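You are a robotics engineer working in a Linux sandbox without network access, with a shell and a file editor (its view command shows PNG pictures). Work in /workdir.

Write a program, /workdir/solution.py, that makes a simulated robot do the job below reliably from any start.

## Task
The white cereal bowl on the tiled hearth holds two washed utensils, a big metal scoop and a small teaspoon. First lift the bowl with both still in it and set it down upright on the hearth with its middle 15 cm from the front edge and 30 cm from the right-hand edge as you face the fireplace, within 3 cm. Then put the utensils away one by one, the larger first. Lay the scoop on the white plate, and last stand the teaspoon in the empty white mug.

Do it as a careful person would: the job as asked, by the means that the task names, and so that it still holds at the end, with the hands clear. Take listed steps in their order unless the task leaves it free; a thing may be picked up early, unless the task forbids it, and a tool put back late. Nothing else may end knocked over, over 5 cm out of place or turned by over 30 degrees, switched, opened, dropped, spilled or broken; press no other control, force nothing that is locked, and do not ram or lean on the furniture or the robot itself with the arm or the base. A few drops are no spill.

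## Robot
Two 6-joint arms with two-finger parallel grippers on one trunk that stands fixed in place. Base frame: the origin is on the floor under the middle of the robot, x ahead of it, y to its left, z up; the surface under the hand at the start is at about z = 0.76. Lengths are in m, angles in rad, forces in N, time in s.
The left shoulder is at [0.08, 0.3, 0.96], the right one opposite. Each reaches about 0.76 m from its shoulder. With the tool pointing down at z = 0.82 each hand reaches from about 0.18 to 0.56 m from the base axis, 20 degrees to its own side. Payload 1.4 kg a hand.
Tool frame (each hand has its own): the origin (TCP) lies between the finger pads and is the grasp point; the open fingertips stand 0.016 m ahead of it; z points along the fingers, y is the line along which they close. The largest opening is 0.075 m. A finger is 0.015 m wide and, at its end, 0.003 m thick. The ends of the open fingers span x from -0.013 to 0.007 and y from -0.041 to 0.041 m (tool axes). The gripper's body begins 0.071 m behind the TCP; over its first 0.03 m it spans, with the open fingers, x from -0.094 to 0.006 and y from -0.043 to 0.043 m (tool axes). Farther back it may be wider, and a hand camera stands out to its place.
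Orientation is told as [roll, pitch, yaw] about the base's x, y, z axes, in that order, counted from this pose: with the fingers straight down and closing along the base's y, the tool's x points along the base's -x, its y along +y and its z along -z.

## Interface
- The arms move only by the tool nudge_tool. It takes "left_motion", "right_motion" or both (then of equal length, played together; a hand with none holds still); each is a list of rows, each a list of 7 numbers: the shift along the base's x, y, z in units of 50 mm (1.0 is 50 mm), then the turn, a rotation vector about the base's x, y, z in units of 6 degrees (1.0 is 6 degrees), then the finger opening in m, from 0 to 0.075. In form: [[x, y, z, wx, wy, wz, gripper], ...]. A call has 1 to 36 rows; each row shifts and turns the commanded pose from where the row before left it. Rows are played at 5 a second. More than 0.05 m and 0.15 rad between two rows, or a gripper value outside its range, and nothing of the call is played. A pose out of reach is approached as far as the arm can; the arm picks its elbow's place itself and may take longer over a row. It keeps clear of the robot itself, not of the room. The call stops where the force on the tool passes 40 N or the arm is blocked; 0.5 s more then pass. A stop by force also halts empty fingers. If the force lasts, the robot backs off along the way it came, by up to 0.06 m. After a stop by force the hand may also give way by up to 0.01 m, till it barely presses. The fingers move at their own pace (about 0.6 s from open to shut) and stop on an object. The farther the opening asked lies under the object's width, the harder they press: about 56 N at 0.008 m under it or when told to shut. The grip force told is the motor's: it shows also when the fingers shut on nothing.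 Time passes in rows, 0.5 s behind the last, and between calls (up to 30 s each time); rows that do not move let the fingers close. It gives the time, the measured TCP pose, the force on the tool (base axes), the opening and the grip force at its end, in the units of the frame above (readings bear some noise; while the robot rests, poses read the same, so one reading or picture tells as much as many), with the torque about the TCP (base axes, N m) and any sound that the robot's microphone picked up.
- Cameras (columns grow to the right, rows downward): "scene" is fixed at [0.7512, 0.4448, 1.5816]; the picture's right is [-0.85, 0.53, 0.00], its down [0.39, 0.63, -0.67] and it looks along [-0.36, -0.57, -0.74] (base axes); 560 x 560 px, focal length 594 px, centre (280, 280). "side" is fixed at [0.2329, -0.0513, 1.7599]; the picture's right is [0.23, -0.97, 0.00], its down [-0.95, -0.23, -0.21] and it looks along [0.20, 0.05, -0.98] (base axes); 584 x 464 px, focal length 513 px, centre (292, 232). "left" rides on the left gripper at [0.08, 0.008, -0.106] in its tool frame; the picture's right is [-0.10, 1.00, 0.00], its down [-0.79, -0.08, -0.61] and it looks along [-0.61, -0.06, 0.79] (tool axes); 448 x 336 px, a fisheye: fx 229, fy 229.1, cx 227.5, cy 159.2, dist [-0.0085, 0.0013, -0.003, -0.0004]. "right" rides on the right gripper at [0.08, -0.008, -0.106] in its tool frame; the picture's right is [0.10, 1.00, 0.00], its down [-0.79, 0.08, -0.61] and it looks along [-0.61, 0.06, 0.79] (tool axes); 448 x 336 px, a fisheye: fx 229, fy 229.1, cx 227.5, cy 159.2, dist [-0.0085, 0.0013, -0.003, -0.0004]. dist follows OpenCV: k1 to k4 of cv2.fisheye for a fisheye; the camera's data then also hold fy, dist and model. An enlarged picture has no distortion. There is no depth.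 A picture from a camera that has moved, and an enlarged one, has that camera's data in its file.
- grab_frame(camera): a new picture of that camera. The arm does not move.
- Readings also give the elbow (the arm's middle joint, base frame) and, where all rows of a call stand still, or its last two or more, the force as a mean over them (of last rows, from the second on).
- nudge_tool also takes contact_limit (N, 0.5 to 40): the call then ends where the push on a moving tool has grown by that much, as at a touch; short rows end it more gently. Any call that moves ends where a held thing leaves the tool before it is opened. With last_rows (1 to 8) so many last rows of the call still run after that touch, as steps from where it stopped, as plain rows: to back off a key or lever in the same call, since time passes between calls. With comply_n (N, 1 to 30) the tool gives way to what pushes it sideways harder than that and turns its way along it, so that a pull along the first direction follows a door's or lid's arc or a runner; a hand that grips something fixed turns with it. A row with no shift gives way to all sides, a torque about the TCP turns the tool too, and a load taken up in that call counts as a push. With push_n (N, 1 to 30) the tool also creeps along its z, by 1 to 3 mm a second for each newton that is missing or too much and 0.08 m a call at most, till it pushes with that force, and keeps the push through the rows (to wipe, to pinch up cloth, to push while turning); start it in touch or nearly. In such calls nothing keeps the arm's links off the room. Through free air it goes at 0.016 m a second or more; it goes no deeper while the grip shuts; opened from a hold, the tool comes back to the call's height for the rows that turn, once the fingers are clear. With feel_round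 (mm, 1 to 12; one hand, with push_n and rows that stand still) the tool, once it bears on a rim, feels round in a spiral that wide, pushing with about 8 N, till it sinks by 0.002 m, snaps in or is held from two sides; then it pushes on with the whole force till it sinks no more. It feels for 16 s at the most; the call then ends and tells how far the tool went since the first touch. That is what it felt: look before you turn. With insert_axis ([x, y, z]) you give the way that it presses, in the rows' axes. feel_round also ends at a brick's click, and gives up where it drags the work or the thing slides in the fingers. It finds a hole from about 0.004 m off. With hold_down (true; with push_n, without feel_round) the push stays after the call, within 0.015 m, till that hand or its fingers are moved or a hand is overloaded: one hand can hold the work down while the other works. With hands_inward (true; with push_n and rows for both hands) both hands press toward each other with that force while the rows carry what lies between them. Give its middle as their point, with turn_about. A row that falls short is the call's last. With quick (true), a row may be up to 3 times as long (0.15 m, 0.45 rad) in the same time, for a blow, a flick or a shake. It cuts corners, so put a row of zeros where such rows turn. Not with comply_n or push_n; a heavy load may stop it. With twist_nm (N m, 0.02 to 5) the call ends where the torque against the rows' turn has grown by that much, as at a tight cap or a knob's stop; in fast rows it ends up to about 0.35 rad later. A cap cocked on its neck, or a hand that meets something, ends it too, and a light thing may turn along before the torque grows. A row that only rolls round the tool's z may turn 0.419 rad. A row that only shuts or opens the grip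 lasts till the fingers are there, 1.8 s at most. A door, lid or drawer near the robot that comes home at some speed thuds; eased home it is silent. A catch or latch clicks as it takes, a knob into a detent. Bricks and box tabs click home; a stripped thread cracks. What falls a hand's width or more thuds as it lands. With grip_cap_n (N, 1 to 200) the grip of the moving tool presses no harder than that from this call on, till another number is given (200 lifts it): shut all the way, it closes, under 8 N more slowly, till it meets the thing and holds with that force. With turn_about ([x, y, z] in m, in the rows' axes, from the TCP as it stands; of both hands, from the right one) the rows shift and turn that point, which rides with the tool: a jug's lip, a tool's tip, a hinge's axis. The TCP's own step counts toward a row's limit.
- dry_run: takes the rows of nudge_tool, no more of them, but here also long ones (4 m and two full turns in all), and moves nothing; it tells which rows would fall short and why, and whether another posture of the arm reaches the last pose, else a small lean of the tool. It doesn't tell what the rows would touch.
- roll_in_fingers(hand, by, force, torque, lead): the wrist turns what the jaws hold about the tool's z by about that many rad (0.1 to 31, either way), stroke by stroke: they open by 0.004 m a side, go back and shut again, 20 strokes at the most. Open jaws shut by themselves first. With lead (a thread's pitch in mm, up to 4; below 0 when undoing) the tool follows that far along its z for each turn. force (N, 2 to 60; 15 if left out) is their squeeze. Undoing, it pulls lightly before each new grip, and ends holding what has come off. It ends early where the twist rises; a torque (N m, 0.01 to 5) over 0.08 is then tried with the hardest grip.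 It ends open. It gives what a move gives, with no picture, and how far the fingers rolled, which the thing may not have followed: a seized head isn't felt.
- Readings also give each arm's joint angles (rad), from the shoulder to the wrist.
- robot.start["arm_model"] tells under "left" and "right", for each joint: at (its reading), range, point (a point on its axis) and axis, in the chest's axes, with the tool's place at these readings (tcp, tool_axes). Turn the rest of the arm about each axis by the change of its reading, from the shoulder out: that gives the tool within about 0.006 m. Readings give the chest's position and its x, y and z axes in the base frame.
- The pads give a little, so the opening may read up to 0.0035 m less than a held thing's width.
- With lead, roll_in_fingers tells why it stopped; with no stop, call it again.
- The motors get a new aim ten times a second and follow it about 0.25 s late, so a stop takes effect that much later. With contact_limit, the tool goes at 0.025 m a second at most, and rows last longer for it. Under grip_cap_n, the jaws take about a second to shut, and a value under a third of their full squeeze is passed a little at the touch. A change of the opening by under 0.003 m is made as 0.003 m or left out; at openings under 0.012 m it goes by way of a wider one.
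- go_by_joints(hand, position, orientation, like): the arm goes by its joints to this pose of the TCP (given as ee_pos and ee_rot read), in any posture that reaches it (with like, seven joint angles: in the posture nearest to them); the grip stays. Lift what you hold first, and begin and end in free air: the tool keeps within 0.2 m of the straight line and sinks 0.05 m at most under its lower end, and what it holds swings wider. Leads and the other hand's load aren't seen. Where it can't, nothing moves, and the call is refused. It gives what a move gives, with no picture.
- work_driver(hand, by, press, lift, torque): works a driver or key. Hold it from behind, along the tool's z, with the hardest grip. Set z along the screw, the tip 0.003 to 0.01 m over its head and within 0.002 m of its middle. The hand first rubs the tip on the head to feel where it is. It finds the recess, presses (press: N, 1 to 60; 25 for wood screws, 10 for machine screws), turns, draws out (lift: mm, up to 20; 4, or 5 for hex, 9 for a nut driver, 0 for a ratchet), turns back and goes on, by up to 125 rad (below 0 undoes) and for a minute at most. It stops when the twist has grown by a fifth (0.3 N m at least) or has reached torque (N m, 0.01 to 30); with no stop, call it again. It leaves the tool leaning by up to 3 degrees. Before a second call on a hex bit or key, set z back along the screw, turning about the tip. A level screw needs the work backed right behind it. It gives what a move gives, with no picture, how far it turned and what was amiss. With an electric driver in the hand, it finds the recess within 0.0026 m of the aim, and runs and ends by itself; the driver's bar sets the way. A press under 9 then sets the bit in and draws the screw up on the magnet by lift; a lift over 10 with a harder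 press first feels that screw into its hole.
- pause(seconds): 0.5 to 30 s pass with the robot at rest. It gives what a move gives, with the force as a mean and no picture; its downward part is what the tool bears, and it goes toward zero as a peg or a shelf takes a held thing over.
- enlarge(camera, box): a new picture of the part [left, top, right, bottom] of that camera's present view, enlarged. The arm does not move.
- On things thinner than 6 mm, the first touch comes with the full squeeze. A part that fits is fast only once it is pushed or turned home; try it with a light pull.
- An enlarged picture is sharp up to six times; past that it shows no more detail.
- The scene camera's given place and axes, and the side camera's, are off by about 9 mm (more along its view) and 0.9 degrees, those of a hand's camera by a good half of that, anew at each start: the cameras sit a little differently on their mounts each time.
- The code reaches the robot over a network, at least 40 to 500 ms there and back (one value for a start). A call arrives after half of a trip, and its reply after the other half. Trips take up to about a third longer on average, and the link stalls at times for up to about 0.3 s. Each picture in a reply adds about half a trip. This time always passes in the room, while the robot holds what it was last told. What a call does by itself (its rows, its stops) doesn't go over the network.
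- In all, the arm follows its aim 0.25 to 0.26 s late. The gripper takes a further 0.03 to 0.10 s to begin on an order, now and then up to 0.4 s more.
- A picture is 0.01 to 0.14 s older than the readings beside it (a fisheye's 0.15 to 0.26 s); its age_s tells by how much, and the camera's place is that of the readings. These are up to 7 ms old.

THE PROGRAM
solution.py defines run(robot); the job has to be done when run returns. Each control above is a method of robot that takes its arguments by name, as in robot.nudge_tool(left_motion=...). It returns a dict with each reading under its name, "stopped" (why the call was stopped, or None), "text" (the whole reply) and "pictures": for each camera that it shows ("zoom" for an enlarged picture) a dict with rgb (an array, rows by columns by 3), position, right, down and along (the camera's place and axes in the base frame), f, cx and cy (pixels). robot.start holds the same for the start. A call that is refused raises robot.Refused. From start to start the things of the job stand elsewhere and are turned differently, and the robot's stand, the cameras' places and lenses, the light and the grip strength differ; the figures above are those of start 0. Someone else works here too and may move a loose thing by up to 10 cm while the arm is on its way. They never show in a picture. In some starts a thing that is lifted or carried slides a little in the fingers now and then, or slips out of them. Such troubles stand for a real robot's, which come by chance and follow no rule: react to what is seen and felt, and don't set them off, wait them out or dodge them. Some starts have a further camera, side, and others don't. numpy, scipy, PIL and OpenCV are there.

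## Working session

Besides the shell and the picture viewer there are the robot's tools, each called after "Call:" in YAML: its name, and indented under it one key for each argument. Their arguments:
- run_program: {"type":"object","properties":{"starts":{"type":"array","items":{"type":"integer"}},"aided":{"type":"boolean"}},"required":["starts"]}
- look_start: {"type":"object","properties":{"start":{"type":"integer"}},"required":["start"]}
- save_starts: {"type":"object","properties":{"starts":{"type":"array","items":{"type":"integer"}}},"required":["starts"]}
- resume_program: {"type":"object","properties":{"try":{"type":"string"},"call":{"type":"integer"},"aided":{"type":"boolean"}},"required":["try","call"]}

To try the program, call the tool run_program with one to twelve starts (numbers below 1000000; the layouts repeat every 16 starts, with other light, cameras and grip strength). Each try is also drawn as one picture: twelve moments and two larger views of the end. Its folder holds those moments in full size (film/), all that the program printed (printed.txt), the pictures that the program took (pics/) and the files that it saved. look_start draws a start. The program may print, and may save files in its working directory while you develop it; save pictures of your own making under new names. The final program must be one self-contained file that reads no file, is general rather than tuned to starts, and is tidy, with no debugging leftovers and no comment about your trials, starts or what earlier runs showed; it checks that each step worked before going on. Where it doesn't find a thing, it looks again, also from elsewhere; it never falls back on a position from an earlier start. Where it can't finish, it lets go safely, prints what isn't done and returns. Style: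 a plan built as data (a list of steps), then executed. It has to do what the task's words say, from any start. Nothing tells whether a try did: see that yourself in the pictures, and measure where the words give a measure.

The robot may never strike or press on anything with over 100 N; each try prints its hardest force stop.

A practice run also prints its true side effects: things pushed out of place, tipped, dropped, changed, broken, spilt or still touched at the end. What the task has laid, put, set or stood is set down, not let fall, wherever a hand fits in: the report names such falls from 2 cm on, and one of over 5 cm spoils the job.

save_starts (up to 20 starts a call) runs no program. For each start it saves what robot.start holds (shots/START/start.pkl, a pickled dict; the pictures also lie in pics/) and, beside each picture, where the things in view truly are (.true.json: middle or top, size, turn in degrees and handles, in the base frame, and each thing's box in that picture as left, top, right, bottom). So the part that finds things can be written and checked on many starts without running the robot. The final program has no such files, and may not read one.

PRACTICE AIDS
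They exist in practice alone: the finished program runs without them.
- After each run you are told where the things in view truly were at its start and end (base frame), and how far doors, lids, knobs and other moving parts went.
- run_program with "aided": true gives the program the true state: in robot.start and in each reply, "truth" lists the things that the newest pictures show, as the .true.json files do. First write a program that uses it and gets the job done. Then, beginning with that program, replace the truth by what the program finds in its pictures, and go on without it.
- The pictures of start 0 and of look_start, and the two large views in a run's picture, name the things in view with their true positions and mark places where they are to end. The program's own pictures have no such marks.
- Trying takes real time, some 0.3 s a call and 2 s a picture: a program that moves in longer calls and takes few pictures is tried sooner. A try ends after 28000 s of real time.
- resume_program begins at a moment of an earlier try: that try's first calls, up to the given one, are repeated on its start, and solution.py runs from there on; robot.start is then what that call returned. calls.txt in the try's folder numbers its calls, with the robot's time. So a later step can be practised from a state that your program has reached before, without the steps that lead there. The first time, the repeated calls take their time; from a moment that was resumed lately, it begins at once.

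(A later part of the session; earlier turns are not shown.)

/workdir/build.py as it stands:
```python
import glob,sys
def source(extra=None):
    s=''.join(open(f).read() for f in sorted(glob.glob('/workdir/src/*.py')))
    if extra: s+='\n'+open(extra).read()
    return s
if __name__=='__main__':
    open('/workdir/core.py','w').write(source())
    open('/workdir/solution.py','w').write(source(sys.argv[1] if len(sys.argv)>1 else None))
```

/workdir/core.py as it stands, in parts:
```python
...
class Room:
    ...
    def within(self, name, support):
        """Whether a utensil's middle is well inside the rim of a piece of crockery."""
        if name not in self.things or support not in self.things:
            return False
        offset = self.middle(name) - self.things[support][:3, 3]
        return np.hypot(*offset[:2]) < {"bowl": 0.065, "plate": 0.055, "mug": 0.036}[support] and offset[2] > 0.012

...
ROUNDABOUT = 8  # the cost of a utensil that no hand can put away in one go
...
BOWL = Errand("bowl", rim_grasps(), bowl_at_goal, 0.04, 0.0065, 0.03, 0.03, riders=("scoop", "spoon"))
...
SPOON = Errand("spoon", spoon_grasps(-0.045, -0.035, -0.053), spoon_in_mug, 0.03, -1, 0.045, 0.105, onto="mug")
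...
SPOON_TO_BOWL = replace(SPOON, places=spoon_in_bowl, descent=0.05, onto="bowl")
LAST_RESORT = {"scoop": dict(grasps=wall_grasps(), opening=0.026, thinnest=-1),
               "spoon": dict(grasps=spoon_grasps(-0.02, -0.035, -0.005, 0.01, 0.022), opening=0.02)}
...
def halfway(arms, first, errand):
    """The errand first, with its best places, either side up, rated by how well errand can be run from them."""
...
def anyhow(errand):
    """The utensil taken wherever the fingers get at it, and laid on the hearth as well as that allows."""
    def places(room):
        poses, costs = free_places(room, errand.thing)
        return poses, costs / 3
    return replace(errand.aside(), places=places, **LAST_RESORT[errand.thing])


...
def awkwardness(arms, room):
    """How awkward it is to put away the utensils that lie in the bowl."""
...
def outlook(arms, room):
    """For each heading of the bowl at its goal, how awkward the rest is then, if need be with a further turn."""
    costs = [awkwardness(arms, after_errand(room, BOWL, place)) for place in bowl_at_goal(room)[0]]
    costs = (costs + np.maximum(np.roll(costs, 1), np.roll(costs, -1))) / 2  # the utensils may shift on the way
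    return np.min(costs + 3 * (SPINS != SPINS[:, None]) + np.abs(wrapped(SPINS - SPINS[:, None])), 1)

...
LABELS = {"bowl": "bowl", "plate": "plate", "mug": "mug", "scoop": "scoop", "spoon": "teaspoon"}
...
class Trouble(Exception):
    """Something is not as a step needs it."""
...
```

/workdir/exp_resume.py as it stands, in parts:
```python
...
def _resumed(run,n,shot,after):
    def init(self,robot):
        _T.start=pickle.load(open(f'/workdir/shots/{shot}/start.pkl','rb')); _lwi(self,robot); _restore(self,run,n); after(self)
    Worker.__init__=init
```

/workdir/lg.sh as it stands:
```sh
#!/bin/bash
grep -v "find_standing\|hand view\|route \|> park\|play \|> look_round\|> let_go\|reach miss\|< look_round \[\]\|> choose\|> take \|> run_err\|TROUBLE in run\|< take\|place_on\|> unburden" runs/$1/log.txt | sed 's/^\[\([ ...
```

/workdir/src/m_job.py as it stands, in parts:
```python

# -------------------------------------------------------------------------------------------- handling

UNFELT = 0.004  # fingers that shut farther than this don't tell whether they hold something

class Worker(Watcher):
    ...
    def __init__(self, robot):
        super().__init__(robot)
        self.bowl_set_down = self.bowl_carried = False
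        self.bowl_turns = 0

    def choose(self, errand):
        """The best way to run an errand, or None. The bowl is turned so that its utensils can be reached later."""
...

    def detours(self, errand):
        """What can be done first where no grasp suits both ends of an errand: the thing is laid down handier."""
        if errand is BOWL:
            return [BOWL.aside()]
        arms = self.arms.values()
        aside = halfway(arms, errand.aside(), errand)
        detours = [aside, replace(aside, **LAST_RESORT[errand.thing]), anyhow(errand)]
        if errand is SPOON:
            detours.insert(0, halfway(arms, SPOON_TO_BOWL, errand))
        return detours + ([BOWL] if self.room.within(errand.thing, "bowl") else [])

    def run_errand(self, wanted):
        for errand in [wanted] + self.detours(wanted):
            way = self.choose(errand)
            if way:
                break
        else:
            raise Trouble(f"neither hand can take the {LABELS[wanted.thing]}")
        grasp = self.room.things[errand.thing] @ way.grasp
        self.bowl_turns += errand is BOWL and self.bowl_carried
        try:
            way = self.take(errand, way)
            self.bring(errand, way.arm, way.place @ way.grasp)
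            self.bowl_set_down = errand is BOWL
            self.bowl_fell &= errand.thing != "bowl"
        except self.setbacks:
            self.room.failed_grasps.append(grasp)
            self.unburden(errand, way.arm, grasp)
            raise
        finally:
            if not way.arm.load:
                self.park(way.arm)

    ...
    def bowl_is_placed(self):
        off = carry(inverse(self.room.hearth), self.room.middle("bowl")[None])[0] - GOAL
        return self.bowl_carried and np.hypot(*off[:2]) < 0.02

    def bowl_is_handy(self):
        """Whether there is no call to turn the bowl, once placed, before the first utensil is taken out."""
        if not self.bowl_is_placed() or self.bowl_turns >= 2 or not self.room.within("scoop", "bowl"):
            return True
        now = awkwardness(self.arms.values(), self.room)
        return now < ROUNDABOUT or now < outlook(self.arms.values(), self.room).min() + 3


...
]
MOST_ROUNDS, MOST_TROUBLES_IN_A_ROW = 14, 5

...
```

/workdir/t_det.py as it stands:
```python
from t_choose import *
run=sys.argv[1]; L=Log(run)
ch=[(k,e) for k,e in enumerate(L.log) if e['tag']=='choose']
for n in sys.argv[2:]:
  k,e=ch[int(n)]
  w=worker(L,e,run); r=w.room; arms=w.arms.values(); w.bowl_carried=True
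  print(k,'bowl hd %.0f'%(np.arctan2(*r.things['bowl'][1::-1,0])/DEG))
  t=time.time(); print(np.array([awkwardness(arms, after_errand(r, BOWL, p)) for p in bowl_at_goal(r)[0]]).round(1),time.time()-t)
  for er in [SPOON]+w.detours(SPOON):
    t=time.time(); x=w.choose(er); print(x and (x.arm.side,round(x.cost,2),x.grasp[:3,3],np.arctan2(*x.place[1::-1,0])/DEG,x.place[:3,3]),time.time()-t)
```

```bash
cd /workdir; cat > /tmp/e.py <<'E'
from ed import *
s=open('src/m_job.py').read()
a=s.index('    def detours(self, errand):'); b=s.index('        grasp = self.room.things[errand.thing] @ way.grasp\n        self.bowl_turns')
s=s[:a]+'''    def attempts(self, errand):
        """The errand; then what can be done first where no grasp suits both its ends, the surest first."""
        yield errand
        if errand.thing == "bowl":
            yield BOWL.aside()
            return
        arms, in_bowl = self.arms.values(), self.room.within(errand.thing, "bowl")
        if errand is SPOON:
            yield halfway(arms, SPOON_TO_BOWL, errand)
        aside = halfway(arms, errand.aside(), errand)
        yield aside
        if in_bowl and self.turning_gains(1):
            yield BOWL
        yield replace(aside, **LAST_RESORT[errand.thing])
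        yield anyhow(errand)
        if in_bowl:
            yield BOWL

    def turning_gains(self, gain):
        """Whether a turn of the placed bowl would ease the rest by so much; it is tried twice for each utensil."""
        if self.bowl_turns.count(self.room.within("scoop", "bowl")) >= 2:
            return False
        now = awkwardness(self.arms.values(), self.room)
        return now >= ROUNDABOUT and now >= outlook(self.arms.values(), self.room).min() + gain

    def run_errand(self, wanted):
        for errand in self.attempts(wanted):
            way = self.choose(errand)
            if way:
                break
        else:
            raise Trouble(f"neither hand can take the {LABELS[wanted.thing]}")
'''+s[b:]
s=s.replace('''        self.bowl_turns += errand is BOWL and self.bowl_carried
''','''        if errand is BOWL and self.bowl_carried:
            self.bowl_turns.append(self.room.within("scoop", "bowl"))
''').replace('self.bowl_turns = 0','self.bowl_turns = []  # for each, whether the scoop was still in the bowl')
a=s.index('        if not self.bowl_is_placed() or self.bowl_turns >= 2'); b=s.index('\n\n# ------',a)
s=s[:a]+'''        return not (self.bowl_is_placed() and self.room.within("scoop", "bowl") and self.turning_gains(3))
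'''+s[b:]
open('src/m_job.py','w').write(s)
E
python /tmp/e.py; sed -i 's/\[SPOON\]+w.detours(SPOON)/w.attempts(SPOON)/' t_det.py; grep -n "detours" dbg.py dbgmix.py *.py | grep -v "^core\|^solution" | head; python build.py dbg.py;OMP_NUM_THREADS=1 python t_det.py 040_start131 4 10; cat dbgmix.py | tail -20; cat exp_resume.py | head -40
```

```text
t_sp.py:12:for d in w.detours(SPOON)[:2]:
223 bowl hd -120
[8.  8.  8.  8.  8.  8.  3.2 3.8 3.4 1.7 1.6 1.7 2.3 3.6 8.  8.  8.  2.9 4.2 4.1 4.8 8.  8.  8. ] 1.1359479427337646
None 0.0184934139251709
None 1.6561682224273682
None 5.48372483253479
('right', np.float64(4.17), array([-0.041, -0.054,  0.054]), np.float64(-29.999999999999996), array([ 0.638, -0.083,  0.76 ])) 1.8320045471191406
None 5.250957727432251
('left', np.float64(7.91), array([ 0.003, -0.007,  0.01 ]), np.float64(-150.0), array([ 0.5  , -0.   ,  0.769])) 1.339235544204712
('right', np.float64(4.17), array([-0.041, -0.054,  0.054]), np.float64(-29.999999999999996), array([ 0.638, -0.083,  0.76 ])) 1.8141746520996094
298 bowl hd -45
[ 8  8  8  8  8  8 10 10 10 10 10 10 10 10  8  8 10 10 10 10 10 10 10  8] 1.1664574146270752
None 0.01574873924255371
None 1.6287107467651367
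None 4.93036675453186
('right', np.float64(0.55), array([-0.031, -0.062,  0.055]), np.float64(-89.99999999999999), array([ 0.638, -0.083,  0.76 ])) 1.7794792652130127
None 4.8064515590667725
('right', np.float64(9.09), array([ 0.018,  0.005, -0.005]), np.float64(-180.0), array([ 0.5  , -0.   ,  0.774])) 0.1764514446258545
('right', np.float64(0.55), array([-0.031, -0.062,  0.055]), np.float64(-89.99999999999999), array([ 0.638, -0.083,  0.76 ])) 1.753469467163086
    if hasattr(Worker,_n): _trace(Worker,_n)
_route=Watcher.route
def _lroute(self,arm,start,end,load):
    t=_time.process_time(); p,c=_route(self,arm,start,end,load); t=_time.process_time()-t
    _T.say('route',arm.side,end[:3,3],f'cost{c:.2f} top{p[:,2,3].max():.3f}',f'{t:.0f}s'*(t>2)); return p,c
Watcher.route=_lroute
_wi=Worker.__init__
def _lwi(self,robot): _wi(self,robot); _T.worker=self
Worker.__init__=_lwi
_run=run
def run(robot):
    global _T
    _T=Tap(robot)
    if _NO_SIDE is True or _NO_SIDE=='mix' and int(np.sum(robot.start['pictures']['scene']['rgb'],dtype=np.int64))%2: print('(no side)'); _T.start=dict(_T.start,pictures={k:v for k,v in _T.start['pictures'].items() if k!='side'})
    try: _run(_T)
    except Exception:
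        _T.say(_tb.format_exc()); print(_tb.format_exc()[-700:])
    finally:
        _T.say('END pics',_T.pics,'cpu',_time.process_time(),'MB',__import__('resource').getrusage(0).ru_maxrss//1024); _T.close()
_NO_SIDE='mix'

# ---- resume a logged run: restores the worker's knowledge from its log
def _restore(w,run,n):
    import sys; sys.path.insert(0,'/workdir'); d=pickle.load(open(f'/workdir/runs/{run}/log.pkl','rb'))
    log=[e for e in d['log'] if e['n']<=n]
    ch=[e for e in log if e['tag']=='choose'][-1]; st=[e for e in log if 'arms' in e][-1]
    w.room.things=dict([e for e in log if 'things' in e][-1]['things']); w.room.hearth=ch['hearth']; w.room.clutter=np.float32(ch['clutter'])
    for s,a in w.arms.items():
        vars(a).update(st['arms'][s]); a.hold({}); a.note(_T.r.start)
        a.aim=[e for e in log if e['tag']=='play' and e['side']==s][-1]['aims'][-1]
    w.sight.tiles=next(e['tiles'] for e in log if e['tag']=='hearth')
    for v in d['views'].values():
        if v['camera'] in ('scene','side') and v['camera'] not in w.sight.fixed and not (_NO_SIDE and v['camera']=='side'): w.sight.fixed[v['camera']]=v['pose']
    _T.keep('hearth',[],hearth=w.room.hearth,tiles=w.sight.tiles)
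def _resumed(run,n,shot,after):
    def init(self,robot):
        _T.start=pickle.load(open(f'/workdir/shots/{shot}/start.pkl','rb')); _lwi(self,robot); _restore(self,run,n); after(self)
    Worker.__init__=init
```

Call:
save_starts:
  starts: [131]

```text
shots/131: start.pkl, pics/000_scene.true.json, pics/000_right.true.json, pics/000_left.true.json, pics/000_side.true.json
```

```bash
cd /workdir; cat > /tmp/y.py <<'E'
_NO_SIDE=True
def _after(w): w.bowl_carried=True; w.bowl_turns=[True,False]
_resumed('040_start131',186,131,_after)
E
cat dbg.py exp_resume.py /tmp/y.py > /tmp/x.py; python build.py /tmp/x.py; sed -n 184,190p runs/040_start131/calls.txt | cut -c1-150; grep -n "^18[3-6]" runs/040_start131/log.txt | cut -c1-150
```

```text
184 584.3 s nudge_tool
185 586.6 s nudge_tool
186 592.1 s nudge_tool
187 592.3 s grab_frame
188 593.1 s enlarge
189 597.2 s enlarge
190 605.1 s nudge_tool
```

Call:
resume_program:
  try: "040_start131"
  call: 186
  aided: true

```text
start 131: the program ran to its end; ended at 1117 s after 183 calls; force stops 0; side effects: none; picture: runs/042_start131/film.png
truly, at the start (base frame, m): cereal bowl middle [0.744, 0.362, 0.794], turned -45.0 degrees; hearth front strip top [0.173, 0.385, 0.76], turned -45.0 degrees; popcorn scoop middle [0.765, 0.378, 0.841], turned -31.0 degrees; side plate middle [0.518, 0.419, 0.77], turned -45.0 degrees; teaspoon middle [0.745, 0.361, 0.824], turned -45.0 degrees; mug middle [0.491, 0.135, 0.807], turned -167.0 degrees; orange can ring pull middle [0.589, 0.633, 0.888], turned to -0.0 degrees (shut 0.0, open 100.0); orange drink can middle [0.586, 0.631, 0.825], turned -63.0 degrees; popcorn bowl middle [0.303, 0.709, 0.825], turned -45.0 degrees; salt shaker middle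 [0.829, 0.249, 0.804], turned -45.0 degrees
truly, at the end (base frame, m): cereal bowl middle [0.633, -0.068, 0.794], turned -172.0 degrees; hearth front strip top [0.173, 0.385, 0.76], turned -45.0 degrees; popcorn scoop middle [0.545, 0.414, 0.79], turned -37.0 degrees; side plate middle [0.518, 0.419, 0.77], turned -45.0 degrees; teaspoon middle [0.603, 0.173, 0.83], turned -136.0 degrees; mug middle [0.571, 0.153, 0.807], turned -163.0 degrees; popcorn bowl middle [0.303, 0.709, 0.825], turned -45.0 degrees; orange can ring pull middle [0.589, 0.633, 0.888], turned to -0.0 degrees (shut 0.0, open 100.0); orange drink can middle [0.586, 0.631, 0.825], turned -63.0 degrees; recorder rewind button middle [0.544, 0.808, 0.842], slid to -0.0 (shut 0.0, open 0.002); recorder play button middle [0.563, 0.79, 0.842], slid to -0.0 (shut 0.0, open 0.002); tracking knob middle [0.502, 0.882, 0.933], turned to -0.0 degrees (shut -90.0, open 90.0); recorder eject button middle [0.547, 0.836, 0.873], slid to -0.0 (shut 0.0, open 0.002); selector sixth input button middle [0.551, 0.86, 1.016], slid to -0.0 (shut 0.0, open 0.003); selector fifth input button middle [0.54, 0.872, 1.016], slid to -0.0 (shut 0.0, open 0.003); selector fourth input button middle [0.528, 0.884, 1.016], slid to -0.0 (shut 0.0, open 0.003)
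truly, parts that move: orange can ring pull turns from 0 (shut) to 100 (open) degrees: -0 at the start, -0 to -0 on the way, -0 at the end; repeat switch slides from 0 (shut) to 7 (open) mm: 0 at the start, 0 to 0 on the way, 0 at the end; key lock switch slides from 0 (shut) to 7 (open) mm: 0 at the start, 0 to 0 on the way, 0 at the end; recorder stop button slides from 0 (shut) to 2 (open) mm: -0 at the start, -0 to -0 on the way, -0 at the end; selector sixth input button slides from 0 (shut) to 3 (open) mm: -0 at the start, -0 to -0 on the way, -0 at the end; cassette slot flap turns from 0 (shut) to 90 (open) degrees: -0 at the start, -0 to -0 on the way, -0 at the end; recorder counter reset button slides from 0 (shut) to 2 (open) mm: -0 at the start, -0 to -0 on the way, -0 at the end; television power button slides from 0 (shut) to 3 (open) mm: -0 at the start, -0 to -0 on the way, -0 at the end
(no side)
Trouble: the teaspoon lies otherwise than it seemed to.
Trouble: the teaspoon can't be put down as it is held.
All done.
```

```bash
cd /workdir; ls -la --time-style=full-iso runs/042_start131 runs/041* | head -30; ./lg.sh 042_start131 190 | grep -v "lying scoop\|fingers 0.0[34]" | head -120
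```

```text
runs/042_start131:
total 66140
drwxr-xr-x   4 agent agent     4096 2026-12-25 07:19:08.858201881 +0000 .
drwxr-xr-x 118 agent agent     4096 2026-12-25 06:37:51.318293787 +0000 ..
-rw-r--r--   1 agent agent     8228 1970-01-01 00:00:00.000000000 +0000 calls.txt
drwxr-xr-x   2 agent agent     4096 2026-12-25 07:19:08.826201883 +0000 film
-rw-r--r--   1 agent agent  1196812 1970-01-01 00:00:00.000000000 +0000 film.png
-rw-r--r--   1 agent agent 66317486 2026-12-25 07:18:16.138203837 +0000 log.pkl
-rw-r--r--   1 agent agent    38416 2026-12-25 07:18:16.114203838 +0000 log.txt
drwxr-xr-x   2 agent agent     4096 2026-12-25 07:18:12.873011822 +0000 pics
-rw-r--r--   1 agent agent      131 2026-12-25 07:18:16.114203838 +0000 printed.txt
-rw-r--r--   1 agent agent   129462 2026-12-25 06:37:51.326870679 +0000 solution.py
0 > take_stock
3 #8 lying spoon v[2] sc0.23 seen0.55 ag0.79 2nd0.00 (0.626 -0.094 0.804 hd-106 dip-19 up-0.94) ERR(-1 2 -4) yaw-0 
3 > peer [ 0.626 -0.094  0.804] 0
6 #11 lying spoon v[2, 3] sc0.48 seen1.12 ag0.71 2nd0.29 (0.626 -0.098 0.805 hd-106 dip-20 up0.93) ERR(-1 -2 -3) yaw0 
6 < choose None 0s
6 < choose None 2s
6 < choose None 4s
6 < choose None 4s
6 < choose Way(right cost7.96 grasp[ 0.001 -0.005  0.012] place(0.450 -0.050 0.769 hd120 dip-0 up0.71)) 0s
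9 #20 lying spoon v[5, 4] sc0.54 seen1.22 ag0.73 2nd0.33 (0.627 -0.097 0.811 hd-106 dip-18 up-0.93) ERR(-0 -1 3) yaw-0 3s
9 ! TROUBLE in take the teaspoon lies otherwise than it seemed to
10 fingers 0.02 w0.0197
12 > take_stock
15 #30 lying spoon v[8] sc0.23 seen0.55 ag0.78 2nd0.00 (0.626 -0.095 0.806 hd-106 dip-19 up-0.95) ERR(-1 1 -1) yaw-0 
15 > peer [ 0.626 -0.095  0.807] 0
18 #33 lying spoon v[8, 9] sc0.51 seen1.14 ag0.74 2nd0.31 (0.626 -0.098 0.811 hd-106 dip-19 up-0.94) ERR(-1 -2 3) yaw-0 
18 < choose None 0s
18 < choose None 1s
18 < choose None 5s
18 < choose Way(right cost0.55 grasp[-0.031 -0.062  0.055] place(0.638 -0.083 0.760 hd-90 dip-0 up1.00)) 2s
28 fingers 0.0 w0.0113
29 > bring bowl right [ 0.576 -0.052  0.815]
32 #49 held bowl v[13, 12] sc0.40 seen0.72 ag0.87 2nd0.24 (0.643 -0.082 0.793 hd-45 dip-2 up1.00) ERR(-1 -3 1) 
36 #56 held bowl v[16, 15] sc0.42 seen0.75 ag0.87 2nd0.26 (0.644 -0.085 0.796 hd-90 dip0 up1.00) ERR(-1 -3 1) 
36 > set_down bowl right [ 0.574 -0.052  0.812]
44 > take_stock
47 #78 lying spoon v[20] sc0.32 seen0.67 ag0.79 2nd0.00 (0.619 -0.080 0.802 hd-148 dip-19 up-0.94) ERR(-1 2 -6) yaw1 
47 > peer [ 0.619 -0.08   0.802] 0
50 #81 lying spoon v[20, 21] sc0.50 seen1.26 ag0.65 2nd0.27 (0.620 -0.085 0.810 hd-148 dip-20 up-0.94) ERR(-1 -3 2) yaw1 5s
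50 < choose None 0s
50 < choose None 2s
50 < choose None 5s
50 < choose None 5s
50 < choose None 0s
50 < choose Way(right cost0.47 grasp[ 0.063 -0.028  0.055] place(0.638 -0.083 0.760 hd-135 dip-0 up1.00)) 2s
60 fingers 0.0 w0.0118
61 > bring bowl right [ 0.574 -0.108  0.815]
64 #99 held bowl v[25, 24] sc0.32 seen0.65 ag0.79 2nd0.18 (0.639 -0.080 0.788 hd-89 dip3 up1.00) ERR(-0 -3 0) 
68 #106 held bowl v[28, 27] sc0.37 seen0.74 ag0.82 2nd0.23 (0.644 -0.085 0.796 hd-135 dip2 up1.00) ERR(1 -3 -1) 
68 > set_down bowl right [ 0.57  -0.105  0.812]
76 > take_stock
79 #129 lying spoon v[32] sc0.33 seen0.73 ag0.83 2nd0.00 (0.621 -0.078 0.817 hd167 dip-26 up-0.90) ERR(1 -8 11) yaw3 
79 > peer [ 0.621 -0.078  0.817] 0
82 #132 lying spoon v[32, 33] sc0.66 seen1.46 ag0.73 2nd0.44 (0.619 -0.072 0.807 hd163 dip-20 up-0.94) ERR(-0 -2 1) yaw-1 
82 < choose None 0s
82 < choose None 2s
82 < choose None 5s
82 < choose None 5s
82 < choose Way(right cost9.86 grasp[ 0.018 -0.005 -0.005] place(0.550 -0.000 0.781 hd-120 dip-0 up0.00)) 0s
85 #141 lying spoon v[35, 34] sc0.35 seen0.84 ag0.72 2nd0.22 (0.620 -0.074 0.808 hd164 dip-22 up-0.92) ERR(1 -3 2) yaw0 
90 fingers 0.0 w0.0034
94 #148 lying spoon v[37, 36] sc0.14 seen0.81 ag0.38 2nd0.11 (0.640 -0.044 0.817 hd-41 dip31 up-0.71) ERR(22 20 -30) yaw156 4s
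94 #149 held spoon v[37, 36] sc0.13 seen0.36 ag0.78 2nd0.08 (0.619 -0.070 0.856 hd162 dip-21 up-0.93) ERR(1 -6 8) yaw-1 
94 > bring spoon right [ 0.495 -0.08   0.786]
97 #151 held spoon v[39, 38] sc0.11 seen0.45 ag0.70 2nd0.11 (0.620 -0.062 0.841 hd163 dip-24 up-0.56) ERR(3 -1 -4) yaw8 
101 #159 held spoon v[42, 41] sc0.33 seen0.83 ag0.70 2nd0.08 (0.504 -0.055 0.804 hd-89 dip2 up0.82) ERR(-3 -1 -4) yaw4 
101 > peer [ 0.504 -0.055  0.804] 0
104 #170 held spoon v[42, 41, 44] sc0.47 seen1.27 ag0.65 2nd0.23 (0.503 -0.056 0.805 hd-89 dip2 up0.83) ERR(-2 -1 -1) yaw4 
104 > set_down spoon right [ 0.494 -0.075  0.788]
110 fingers 0.02 w0.0204
112 > take_stock
115 #195 lying spoon v[47] sc0.26 seen0.68 ag0.79 2nd0.00 (0.511 -0.049 0.765 hd-105 dip-1 up-0.86) ERR(-2 -2 -2) yaw-0 
115 > peer [ 0.511 -0.049  0.765] 0
118 #198 lying spoon v[47, 48] sc0.53 seen1.38 ag0.69 2nd0.33 (0.513 -0.051 0.765 hd-104 dip-2 up0.97) ERR(-0 -4 -2) yaw1 
118 < choose Way(left cost4.37 grasp[-0.045  0.     0.016] place(0.511 0.119 0.837 hd90 dip76 up0.24)) 0s
121 #202 lying spoon v[50, 49] sc0.52 seen1.30 ag0.76 2nd0.38 (0.511 -0.051 0.766 hd-104 dip-4 up0.94) ERR(-2 -3 -1) yaw1 
128 fingers 0.0 w0.0015
131 #210 lying spoon v[52, 51] sc0.11 seen0.80 ag0.52 2nd0.04 (0.522 -0.051 0.805 hd-134 dip32 up0.69) ERR(6 0 -2) yaw-20 4s
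131 #211 held spoon v[52, 51] sc0.09 seen0.78 ag0.74 2nd0.16 (0.514 -0.053 0.806 hd-109 dip-6 up0.18) ERR(-3 -2 -1) yaw5 
131 > bring spoon left [0.509 0.123 0.884]
134 #213 held spoon v[54, 53] sc0.13 seen0.76 ag0.72 2nd0.16 (0.512 -0.055 0.807 hd-109 dip-8 up0.17) ERR(-4 -3 1) yaw5 
134 ! TROUBLE in bring the teaspoon can't be put down as it is held
134 > bring spoon left
137 #222 held spoon v[57, 56] sc0.19 seen0.76 ag0.73 2nd0.15 (0.512 -0.055 0.807 hd-109 dip-7 up0.21) ERR(-4 -4 1) yaw5 
141 #230 held spoon v[60, 59] sc0.18 seen0.54 ag0.72 2nd0.16 (0.451 0.046 0.793 hd-91 dip2 up0.04) ERR(-4 -5 0) yaw5 
141 > set_down spoon left [0.453 0.092 0.781]
148 > take_stock
151 #253 lying spoon v[64] sc0.26 seen0.67 ag0.75 2nd0.00 (0.449 0.054 0.766 hd-109 dip-1 up-0.92) ERR(-2 -2 -0) yaw-0 
151 > peer [0.449 0.054 0.767] 0
154 #256 lying spoon v[64, 65] sc0.57 seen1.37 ag0.71 2nd0.38 (0.450 0.051 0.762 hd-106 dip-1 up0.99) ERR(-1 -4 -5) yaw3 5s
154 < choose Way(left cost2.31 grasp[-0.049 -0.003  0.014] place(0.591 0.145 0.839 hd-120 dip90 up0.00)) 0s
157 #260 lying spoon v[67, 66] sc0.48 seen1.28 ag0.71 2nd0.34 (0.450 0.052 0.763 hd-107 dip-4 up1.00) ERR(-1 -3 -4) yaw2 
164 fingers 0.0 w0.0074
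165 > bring spoon left [0.588 0.148 0.875]
168 #269 held spoon v[69, 68] sc0.38 seen0.88 ag0.73 2nd0.25 (0.454 0.052 0.804 hd-108 dip-5 up0.95) ERR(-1 -2 -1) yaw1 
172 #278 held spoon v[72, 71] sc0.37 seen0.95 ag0.71 2nd0.23 (0.597 0.146 0.949 hd-134 dip76 up0.24) ERR(1 1 -0) yaw-6 
172 > set_down spoon left [0.588 0.149 0.873]
180 > take_stock
183 #302 lying spoon v[76] sc0.02 seen0.28 ag0.31 2nd0.00 (0.597 0.190 0.763 hd-180 dip-3 up0.81) ERR(-11 29 -67) yaw-44 
183 #303 in_mug spoon v[76] sc0.19 seen0.46 ag0.78 2nd0.00 (0.602 0.164 0.833 hd-153 dip64 up-0.33) ERR(-5 3 3) yaw-17 
183 END pics 77 cpu 164.88897388 MB 331ls: cannot access 'runs/041*': No such file or directory
```

View /workdir/runs/042_start131/film.png

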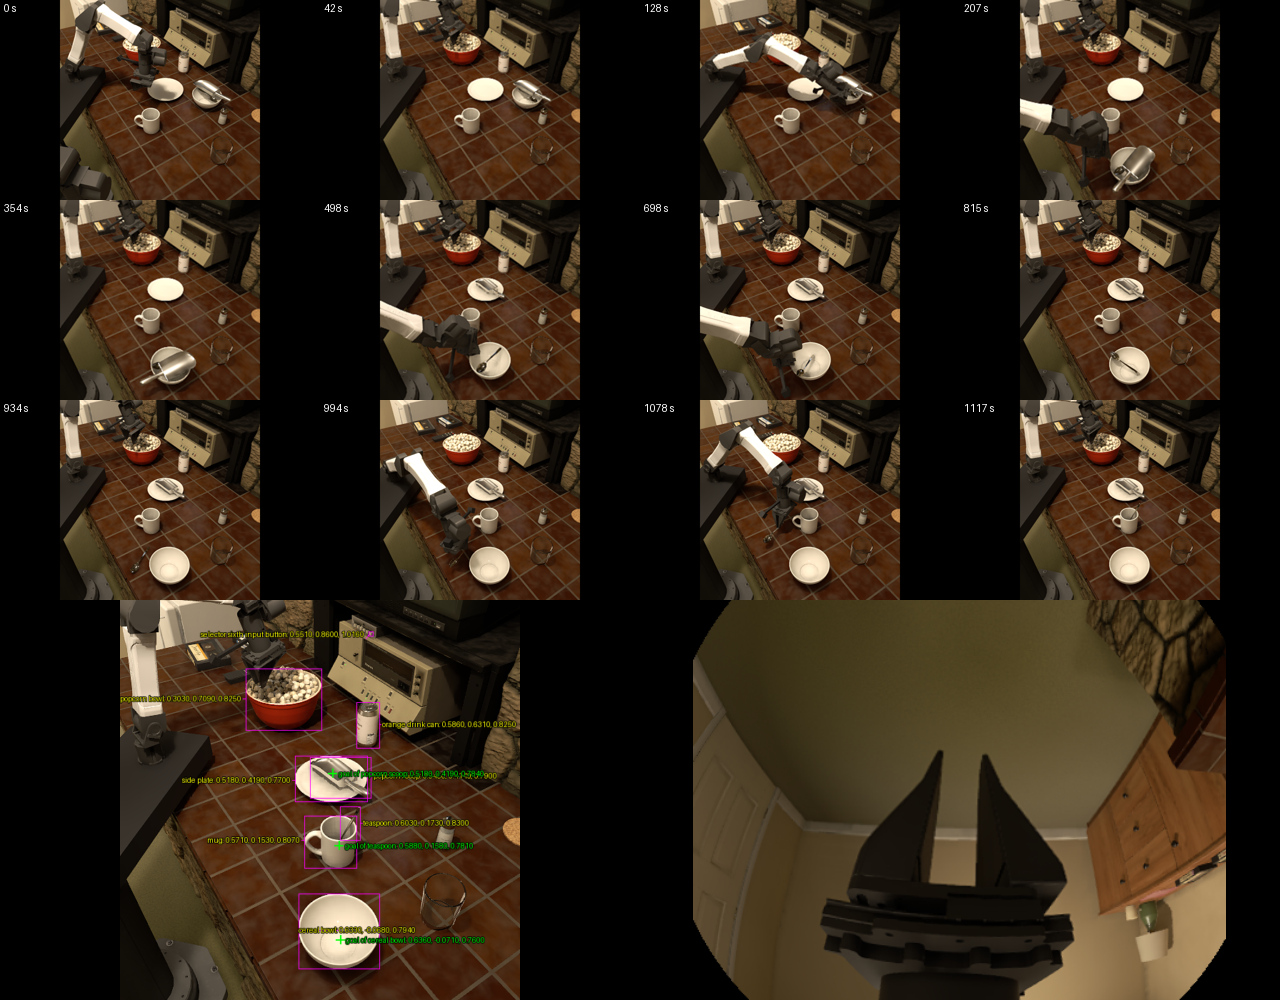

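```bash
cd /workdir; sed -i 's/MOST_ROUNDS, MOST_TROUBLES_IN_A_ROW = 14, 5/MOST_ROUNDS, MOST_TROUBLES_IN_A_ROW = 20, 5/' src/m_job.py; python build.py dbgmix.py; cp -r src src_043; uptime; df -h /workdir | tail -1; du -sh runs
```

```text
 07:19:42 up 15:36,  0 users,  load average: 0.05, 0.13, 0.10
/dev/vda        252G  8.0G   74G  10% /
6.3G	runs
```

Call:
run_program:
  starts: [147,163,138,154,116,117]
  aided: true

```text
start 147: the program ran to its end; ended at 614 s after 253 calls; force stops 0; side effects: none; picture: runs/043_start147/film.png
truly, at the start (base frame, m): cereal bowl middle [0.744, 0.362, 0.794], turned -45.0 degrees; hearth front strip top [0.173, 0.385, 0.76], turned -45.0 degrees; popcorn scoop middle [0.765, 0.378, 0.841], turned -31.0 degrees; side plate middle [0.518, 0.419, 0.77], turned -45.0 degrees; teaspoon middle [0.745, 0.361, 0.824], turned -45.0 degrees; mug middle [0.491, 0.135, 0.807], turned -167.0 degrees; orange can ring pull middle [0.589, 0.633, 0.888], turned to -0.0 degrees (shut 0.0, open 100.0); orange drink can middle [0.586, 0.631, 0.825], turned -63.0 degrees; popcorn bowl middle [0.303, 0.709, 0.825], turned -45.0 degrees; salt shaker middle [0.829, 0.249, 0.804], turned -45.0 degrees
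truly, at the end (base frame, m): cereal bowl middle [0.635, -0.069, 0.794], turned -31.0 degrees; hearth front strip top [0.173, 0.385, 0.76], turned -45.0 degrees; popcorn scoop middle [0.529, 0.396, 0.789], turned -69.0 degrees; side plate middle [0.518, 0.419, 0.77], turned -45.0 degrees; teaspoon middle [0.506, 0.138, 0.837], turned 45.0 degrees; mug middle [0.491, 0.135, 0.807], turned -167.0 degrees; popcorn bowl middle [0.303, 0.709, 0.825], turned -45.0 degrees; orange can ring pull middle [0.589, 0.633, 0.888], turned to -0.0 degrees (shut 0.0, open 100.0); orange drink can middle [0.586, 0.631, 0.825], turned -63.0 degrees; recorder rewind button middle [0.544, 0.808, 0.842], slid to -0.0 (shut 0.0, open 0.002); recorder play button middle [0.563, 0.79, 0.842], slid to -0.0 (shut 0.0, open 0.002); recorder fast forward button middle [0.579, 0.773, 0.841], slid to -0.0 (shut 0.0, open 0.002); recorder pause button middle [0.631, 0.72, 0.84], slid to -0.0 (shut 0.0, open 0.002); cassette slot flap middle [0.619, 0.795, 0.959], turned to -0.0 degrees (shut 0.0, open 90.0); recorder record button middle [0.646, 0.705, 0.84], slid to -0.0 (shut 0.0, open 0.002)
truly, parts that move: orange can ring pull turns from 0 (shut) to 100 (open) degrees: -0 at the start, -0 to -0 on the way, -0 at the end; sound switch slides from 0 (shut) to 7 (open) mm: 0 at the start, 0 to 0 on the way, 0 at the end; repeat switch slides from 0 (shut) to 7 (open) mm: 0 at the start, 0 to 0 on the way, 0 at the end; key lock switch slides from 0 (shut) to 7 (open) mm: 0 at the start, 0 to 0 on the way, 0 at the end; cassette slot flap turns from 0 (shut) to 90 (open) degrees: -0 at the start, -0 to -0 on the way, -0 at the end; television power button slides from 0 (shut) to 3 (open) mm: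 -0 at the start, -0 to -0 on the way, -0 at the end; tracking knob turns from -90 (shut) to 90 (open) degrees: -0 at the start, -0 to -0 on the way, -0 at the end; recorder fast forward button slides from 0 (shut) to 2 (open) mm: -0 at the start, -0 to -0 on the way, -0 at the end
Trouble: the bowl is out of the fingers.
All done.

start 163: the program ran to its end; ended at 633 s after 272 calls; force stops 0; side effects: none; picture: runs/043_start163/film.png
truly, at the start (base frame, m): cereal bowl middle [0.744, 0.362, 0.794], turned -45.0 degrees; hearth front strip top [0.173, 0.385, 0.76], turned -45.0 degrees; popcorn scoop middle [0.765, 0.378, 0.841], turned -31.0 degrees; side plate middle [0.518, 0.419, 0.77], turned -45.0 degrees; teaspoon middle [0.745, 0.361, 0.824], turned -45.0 degrees; mug middle [0.491, 0.135, 0.807], turned -167.0 degrees; orange can ring pull middle [0.589, 0.633, 0.888], turned to -0.0 degrees (shut 0.0, open 100.0); orange drink can middle [0.586, 0.631, 0.825], turned -63.0 degrees; popcorn bowl middle [0.303, 0.709, 0.825], turned -45.0 degrees; salt shaker middle [0.829, 0.249, 0.804], turned -45.0 degrees
truly, at the end (base frame, m): cereal bowl middle [0.631, -0.066, 0.794], turned -7.0 degrees; hearth front strip top [0.173, 0.385, 0.76], turned -45.0 degrees; popcorn scoop middle [0.514, 0.424, 0.793], turned 179.0 degrees; side plate middle [0.518, 0.419, 0.77], turned -45.0 degrees; teaspoon middle [0.526, 0.157, 0.833], turned -146.0 degrees; mug middle [0.491, 0.135, 0.807], turned -167.0 degrees; popcorn bowl middle [0.303, 0.709, 0.825], turned -45.0 degrees; orange can ring pull middle [0.589, 0.633, 0.888], turned to -0.0 degrees (shut 0.0, open 100.0); orange drink can middle [0.586, 0.631,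 0.825], turned -63.0 degrees; recorder rewind button middle [0.544, 0.808, 0.842], slid to -0.0 (shut 0.0, open 0.002); recorder play button middle [0.563, 0.79, 0.842], slid to -0.0 (shut 0.0, open 0.002); recorder fast forward button middle [0.579, 0.773, 0.841], slid to -0.0 (shut 0.0, open 0.002); recorder eject button middle [0.547, 0.836, 0.873], slid to -0.0 (shut 0.0, open 0.002); cassette slot flap middle [0.619, 0.795, 0.959], turned to -0.0 degrees (shut 0.0, open 90.0); recorder record button middle [0.646, 0.705, 0.84], slid to -0.0 (shut 0.0, open 0.002); recorder counter reset button middle [0.639, 0.747, 0.876], slid to -0.0 (shut 0.0, open 0.002)
truly, parts that move: orange can ring pull turns from 0 (shut) to 100 (open) degrees: -0 at the start, -0 to -0 on the way, -0 at the end; sound switch slides from 0 (shut) to 7 (open) mm: 0 at the start, 0 to 0 on the way, 0 at the end; repeat switch slides from 0 (shut) to 7 (open) mm: 0 at the start, 0 to 0 on the way, 0 at the end; key lock switch slides from 0 (shut) to 7 (open) mm: 0 at the start, 0 to 0 on the way, 0 at the end; recorder eject button slides from 0 (shut) to 2 (open) mm: -0 at the start, -0 to -0 on the way, -0 at the end; cassette slot flap turns from 0 (shut) to 90 (open) degrees: -0 at the start, -0 to -0 on the way, -0 at the end; recorder stop button slides from 0 (shut) to 2 (open) mm: -0 at the start, -0 to -0 on the way, -0 at the end; recorder fast forward button slides from 0 (shut) to 2 (open) mm: -0 at the start, -0 to -0 on the way, -0 at the end
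All done.

start 138: the program ran to its end; ended at 500 s after 168 calls; force stops 0; side effects: none; picture: runs/043_start138/film.png
truly, at the start (base frame, m): cereal bowl middle [0.687, 0.447, 0.794], turned -45.0 degrees; hearth front strip top [0.103, 0.456, 0.76], turned -45.0 degrees; popcorn scoop middle [0.708, 0.462, 0.841], turned -32.0 degrees; side plate middle [0.461, 0.503, 0.77], turned -45.0 degrees; teaspoon middle [0.688, 0.446, 0.824], turned -45.0 degrees; mug middle [0.45, 0.199, 0.807], turned -143.0 degrees; popcorn bowl middle [0.232, 0.779, 0.825], turned -45.0 degrees; orange can ring pull middle [0.518, 0.704, 0.888], turned to -0.0 degrees (shut 0.0, open 100.0); orange drink can middle [0.515, 0.702, 0.825], turned -63.0 degrees
truly, at the end (base frame, m): cereal bowl middle [0.563, -0.007, 0.794], turned -156.0 degrees; hearth front strip top [0.103, 0.456, 0.76], turned -45.0 degrees; popcorn scoop middle [0.479, 0.487, 0.791], turned -74.0 degrees; side plate middle [0.461, 0.504, 0.77], turned -45.0 degrees; teaspoon middle [0.479, 0.224, 0.83], turned -131.0 degrees; mug middle [0.45, 0.199, 0.807], turned -143.0 degrees; popcorn bowl middle [0.232, 0.779, 0.825], turned -45.0 degrees; orange can ring pull middle [0.518, 0.704, 0.888], turned to -0.0 degrees (shut 0.0, open 100.0); orange drink can middle [0.515, 0.702, 0.825], turned -63.0 degrees; recorder pause button middle [0.56, 0.791, 0.84], slid to -0.0 (shut 0.0, open 0.002); recorder record button middle [0.575, 0.776, 0.84], slid to -0.0 (shut 0.0, open 0.002); recorder counter reset button middle [0.568, 0.817, 0.876], slid to -0.0 (shut 0.0, open 0.002); cassette slot flap middle [0.548, 0.866, 0.959], turned to -0.0 degrees (shut 0.0, open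 90.0); tracking knob middle [0.432, 0.953, 0.933], turned to -0.0 degrees (shut -90.0, open 90.0)
truly, parts that move: orange can ring pull turns from 0 (shut) to 100 (open) degrees: -0 at the start, -0 to -0 on the way, -0 at the end; recorder pause button slides from 0 (shut) to 2 (open) mm: -0 at the start, -0 to -0 on the way, -0 at the end; recorder record button slides from 0 (shut) to 2 (open) mm: -0 at the start, -0 to -0 on the way, -0 at the end; recorder counter reset button slides from 0 (shut) to 2 (open) mm: -0 at the start, -0 to -0 on the way, -0 at the end; cassette slot flap turns from 0 (shut) to 90 (open) degrees: -0 at the start, -0 to -0 on the way, -0 at the end; selector sixth input button slides from 0 (shut) to 3 (open) mm: -0 at the start, -0 to -0 on the way, -0 at the end; tracking knob turns from -90 (shut) to 90 (open) degrees: -0 at the start, -0 to -0 on the way, -0 at the end; selector fifth input button slides from 0 (shut) to 3 (open) mm: -0 at the start, -0 to -0 on the way, -0 at the end
(no side)
Trouble: the fingers don't get to the teaspoon.
All done.

start 154: the program ran to its end; ended at 328 s after 132 calls; force stops 0; side effects: none; picture: runs/043_start154/film.png
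truly, at the start (base frame, m): cereal bowl middle [0.687, 0.447, 0.794], turned -45.0 degrees; hearth front strip top [0.103, 0.456, 0.76], turned -45.0 degrees; popcorn scoop middle [0.708, 0.462, 0.841], turned -32.0 degrees; side plate middle [0.461, 0.503, 0.77], turned -45.0 degrees; teaspoon middle [0.688, 0.446, 0.824], turned -45.0 degrees; mug middle [0.45, 0.199, 0.807], turned -143.0 degrees; popcorn bowl middle [0.232, 0.779, 0.825], turned -45.0 degrees; orange drink can middle [0.515, 0.702, 0.825], turned -63.0 degrees
truly, at the end (base frame, m): cereal bowl middle [0.565, -0.002, 0.794], turned -125.0 degrees; popcorn scoop middle [0.49, 0.506, 0.789], turned -9.0 degrees; side plate middle [0.461, 0.503, 0.77], turned -45.0 degrees; teaspoon middle [0.479, 0.225, 0.832], turned -144.0 degrees; mug middle [0.45, 0.2, 0.807], turned -143.0 degrees; popcorn bowl middle [0.232, 0.779, 0.825], turned -45.0 degrees; orange can ring pull middle [0.518, 0.704, 0.888], turned to -0.0 degrees (shut 0.0, open 100.0); orange drink can middle [0.515, 0.702, 0.825], turned -63.0 degrees; sound switch middle [0.64, 0.757, 0.971], slid to 0.0 (shut 0.0, open 0.007); repeat switch middle [0.64, 0.757, 0.948], slid to 0.0 (shut 0.0, open 0.007); cassette slot flap middle [0.548, 0.866, 0.959], turned to -0.0 degrees (shut 0.0, open 90.0)
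truly, parts that move: orange can ring pull turns from 0 (shut) to 100 (open) degrees: -0 at the start, -0 to -0 on the way, -0 at the end; cassette slot flap turns from 0 (shut) to 90 (open) degrees: -0 at the start, -0 to -0 on the way, -0 at the end; tracking knob turns from -90 (shut) to 90 (open) degrees: -0 at the start, -0 to -0 on the way, -0 at the end; key lock switch slides from 0 (shut) to 7 (open) mm: 0 at the start, 0 to 0 on the way, 0 at the end; recorder record button slides from 0 (shut) to 2 (open) mm: -0 at the start, -0 to -0 on the way, -0 at the end; repeat switch slides from 0 (shut) to 7 (open) mm: 0 at the start, 0 to 0 on the way, 0 at the end; sound switch slides from 0 (shut) to 7 (open) mm: 0 at the start, 0 to 0 on the way, 0 at the end; recorder play button slides from 0 (shut) to 2 (open) mm: -0 at the start, -0 to -0 on the way, -0 at the end
All done.

start 116: the program ran to its end; ended at 405 s after 164 calls; force stops 0; side effects: none; picture: runs/043_start116/film.png
truly, at the start (base frame, m): cereal bowl middle [0.71, 0.137, 0.794], turned -90.0 degrees; hearth front strip top [0.495, 0.45, 0.76], turned -90.0 degrees; popcorn scoop middle [0.735, 0.133, 0.841], turned -77.0 degrees; side plate middle [0.533, 0.449, 0.77], turned -124.0 degrees; teaspoon middle [0.71, 0.136, 0.824], turned -90.0 degrees; mug middle [0.469, 0.233, 0.807], turned 94.0 degrees; tumbler middle [0.71, -0.25, 0.806], turned -90.0 degrees; salt shaker middle [0.69, -0.003, 0.804], turned -90.0 degrees
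truly, at the end (base frame, m): cereal bowl middle [0.498, -0.201, 0.794], turned 122.0 degrees; hearth front strip top [0.495, 0.45, 0.76], turned -90.0 degrees; popcorn scoop middle [0.521, 0.441, 0.792], turned -135.0 degrees; side plate middle [0.533, 0.449, 0.77], turned -124.0 degrees; teaspoon middle [0.48, 0.232, 0.832], turned -126.0 degrees; mug middle [0.469, 0.233, 0.807], turned 94.0 degrees
truly, parts that move: orange can ring pull turns from 0 (shut) to 100 (open) degrees: -0 at the start, -0 to -0 on the way, -0 at the end; recorder record button slides from 0 (shut) to 2 (open) mm: -0 at the start, -0 to -0 on the way, -0 at the end
All done.

start 117: the program ran to its end; ended at 331 s after 128 calls; force stops 0; side effects: none; picture: runs/043_start117/film.png
truly, at the start (base frame, m): cereal bowl middle [0.604, -0.02, 0.794], turned -90.0 degrees; hearth front strip top [0.445, 0.4, 0.76], turned -90.0 degrees; popcorn scoop middle [0.628, -0.023, 0.841], turned -78.0 degrees; side plate middle [0.509, 0.205, 0.77], turned -79.0 degrees; teaspoon middle [0.604, -0.021, 0.824], turned -90.0 degrees; mug middle [0.411, -0.077, 0.807], turned -133.0 degrees; salt shaker middle [0.584, -0.16, 0.804], turned -90.0 degrees; tumbler middle [0.66, -0.3, 0.806], turned -90.0 degrees; popcorn bowl middle [0.765, 0.537, 0.825], turned -90.0 degrees
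truly, at the end (base frame, m): cereal bowl middle [0.45, -0.25, 0.794], turned -44.0 degrees; hearth front strip top [0.445, 0.4, 0.76], turned -90.0 degrees; popcorn scoop middle [0.525, 0.183, 0.789], turned -54.0 degrees; side plate middle [0.509, 0.205, 0.77], turned -79.0 degrees; teaspoon middle [0.442, -0.076, 0.831], turned 147.0 degrees; mug middle [0.411, -0.077, 0.807], turned -133.0 degrees
truly, parts that move: orange can ring pull turns from 0 (shut) to 100 (open) degrees: -0 at the start, -0 to -0 on the way, -0 at the end
All done.
```

```bash
cd /workdir; for r in 147 163 138 116; do ./ev.sh 043_start$r | tr ';' '\n' | grep -v "peer  0" | cut -c1-120 | tr '\n' ';'; echo; done; cat ev.sh
```

```text
== 043_start147;24 Way(left cost7.44  hd-106;34 w0.0132;35 STOP stopped in row 24 (left hand): the held thing left the tool; the commanded pose is now the measured on;36 ! TROUBLE in take the bowl is out of the fingers;46 Way(left cost8.30  hd-60;55 w0.0115;68 set_down bowl left ;81 Way(right cost4.52  hd-136;89 w0.0129;101 set_down bowl right ;112 Way(left cost1.21  hd-75;114 hand view  left NOT PLACED ;121 w0.0210;123 hand view  left NOT PLACED ;133 set_down scoop left ;147 None 0s;147 None 2s;147 None 5s;147 Way(right cost3.81  hd-45;156 w0.0101;168 set_down bowl right ;182 None 0s;182 None 2s;182 None 5s;182 Way(right cost1.36  hd-1;191 w0.0115;203 set_down bowl right ;216 Way(left cost1.72  hd30;225 w0.0073;228 hand view  left NOT PLACED ;238 peer  1;238 peer  2;238 set_down spoon left ;253 END pics 132 cpu 239.919111885 MB 406;;
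== 043_start163;24 Way(left cost8.22  hd-90;34 w0.0101;47 set_down bowl left ;59 Way(right cost5.28  hd-136;67 w0.0112;79 set_down bowl right ;92 Way(left cost2.67  hd164;101 w0.0129;113 set_down bowl left ;125 Way(left cost0.64  hd-180;134 w0.0186;147 set_down scoop left ;162 None 0s;162 None 2s;162 None 4s;162 Way(right cost5.02  hd120;171 w0.0104;183 set_down bowl right ;197 None 0s;197 None 2s;197 None 4s;197 Way(right cost1.49  hd44;209 w0.0106;217 hand view  right NOT PLACED ;221 set_down bowl right ;236 Way(left cost1.36  hd30;245 w0.0078;258 peer  1;258 peer  2;258 set_down spoon left ;272 END pics 141 cpu 232.979531568 MB 413;;
== 043_start138;23 Way(left cost4.82  hd-119;34 w0.0106;44 set_down bowl left ;60 Way(left cost1.38  hd-75;68 w0.0209;77 peer  1;77 peer  2;77 set_down scoop left ;91 None 0s;91 Way(right cost5.79  hd135;99 w0.0068;105 hand view  right NOT PLACED ;107 set_down spoon right ;119 Way(right cost3.48  hd-135;128 ! TROUBLE in take the fingers don't get to the teaspoon;137 Way(right cost3.65  hd-135;146 w0.0072;153 hand view  right NOT PLACED ;155 set_down spoon right ;168 END pics 64 cpu 162.461095465 MB 374;;
== 043_start116;24 Way(left cost6.73  hd-60;33 w0.0100;46 set_down bowl left ;58 Way(right cost1.50  hd-150;67 w0.0108;79 set_down bowl right ;92 Way(left cost1.06  hd-150;101 w0.0213;113 set_down scoop left ;126 Way(right cost1.33  hd-135;136 w0.0022;147 hand view  right NOT PLACED ;151 set_down spoon right ;164 END pics 89 cpu 153.579827754 MB 413;;
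#!/bin/bash
# notable events
for r in "$@"; do echo "== $r"; grep "TROUBLE\|STOP\|SOUND\|> search\|> peer\|< choose\|fingers 0.0 \|> set_down\|END\|NOT PLACED\|Traceback" runs/$r/log.txt | grep -v "TROUBLE in run" | sed 's/^\[\([0-9]*\) t=[0-9]*\] */\1 /; s/find_//; s/ grasp\[.*place/ /; s/\[[-0-9. ]*\]//; s/hand view \[[0-9]*\]//; s/doubt.*//; s/< choose //; s/> //; s/fingers 0.0 //; s/ dip.*//; s/(0[-0-9. ]*hd/ hd/' | cut -c1-110 | tr '\n' ';' ; echo; done
```

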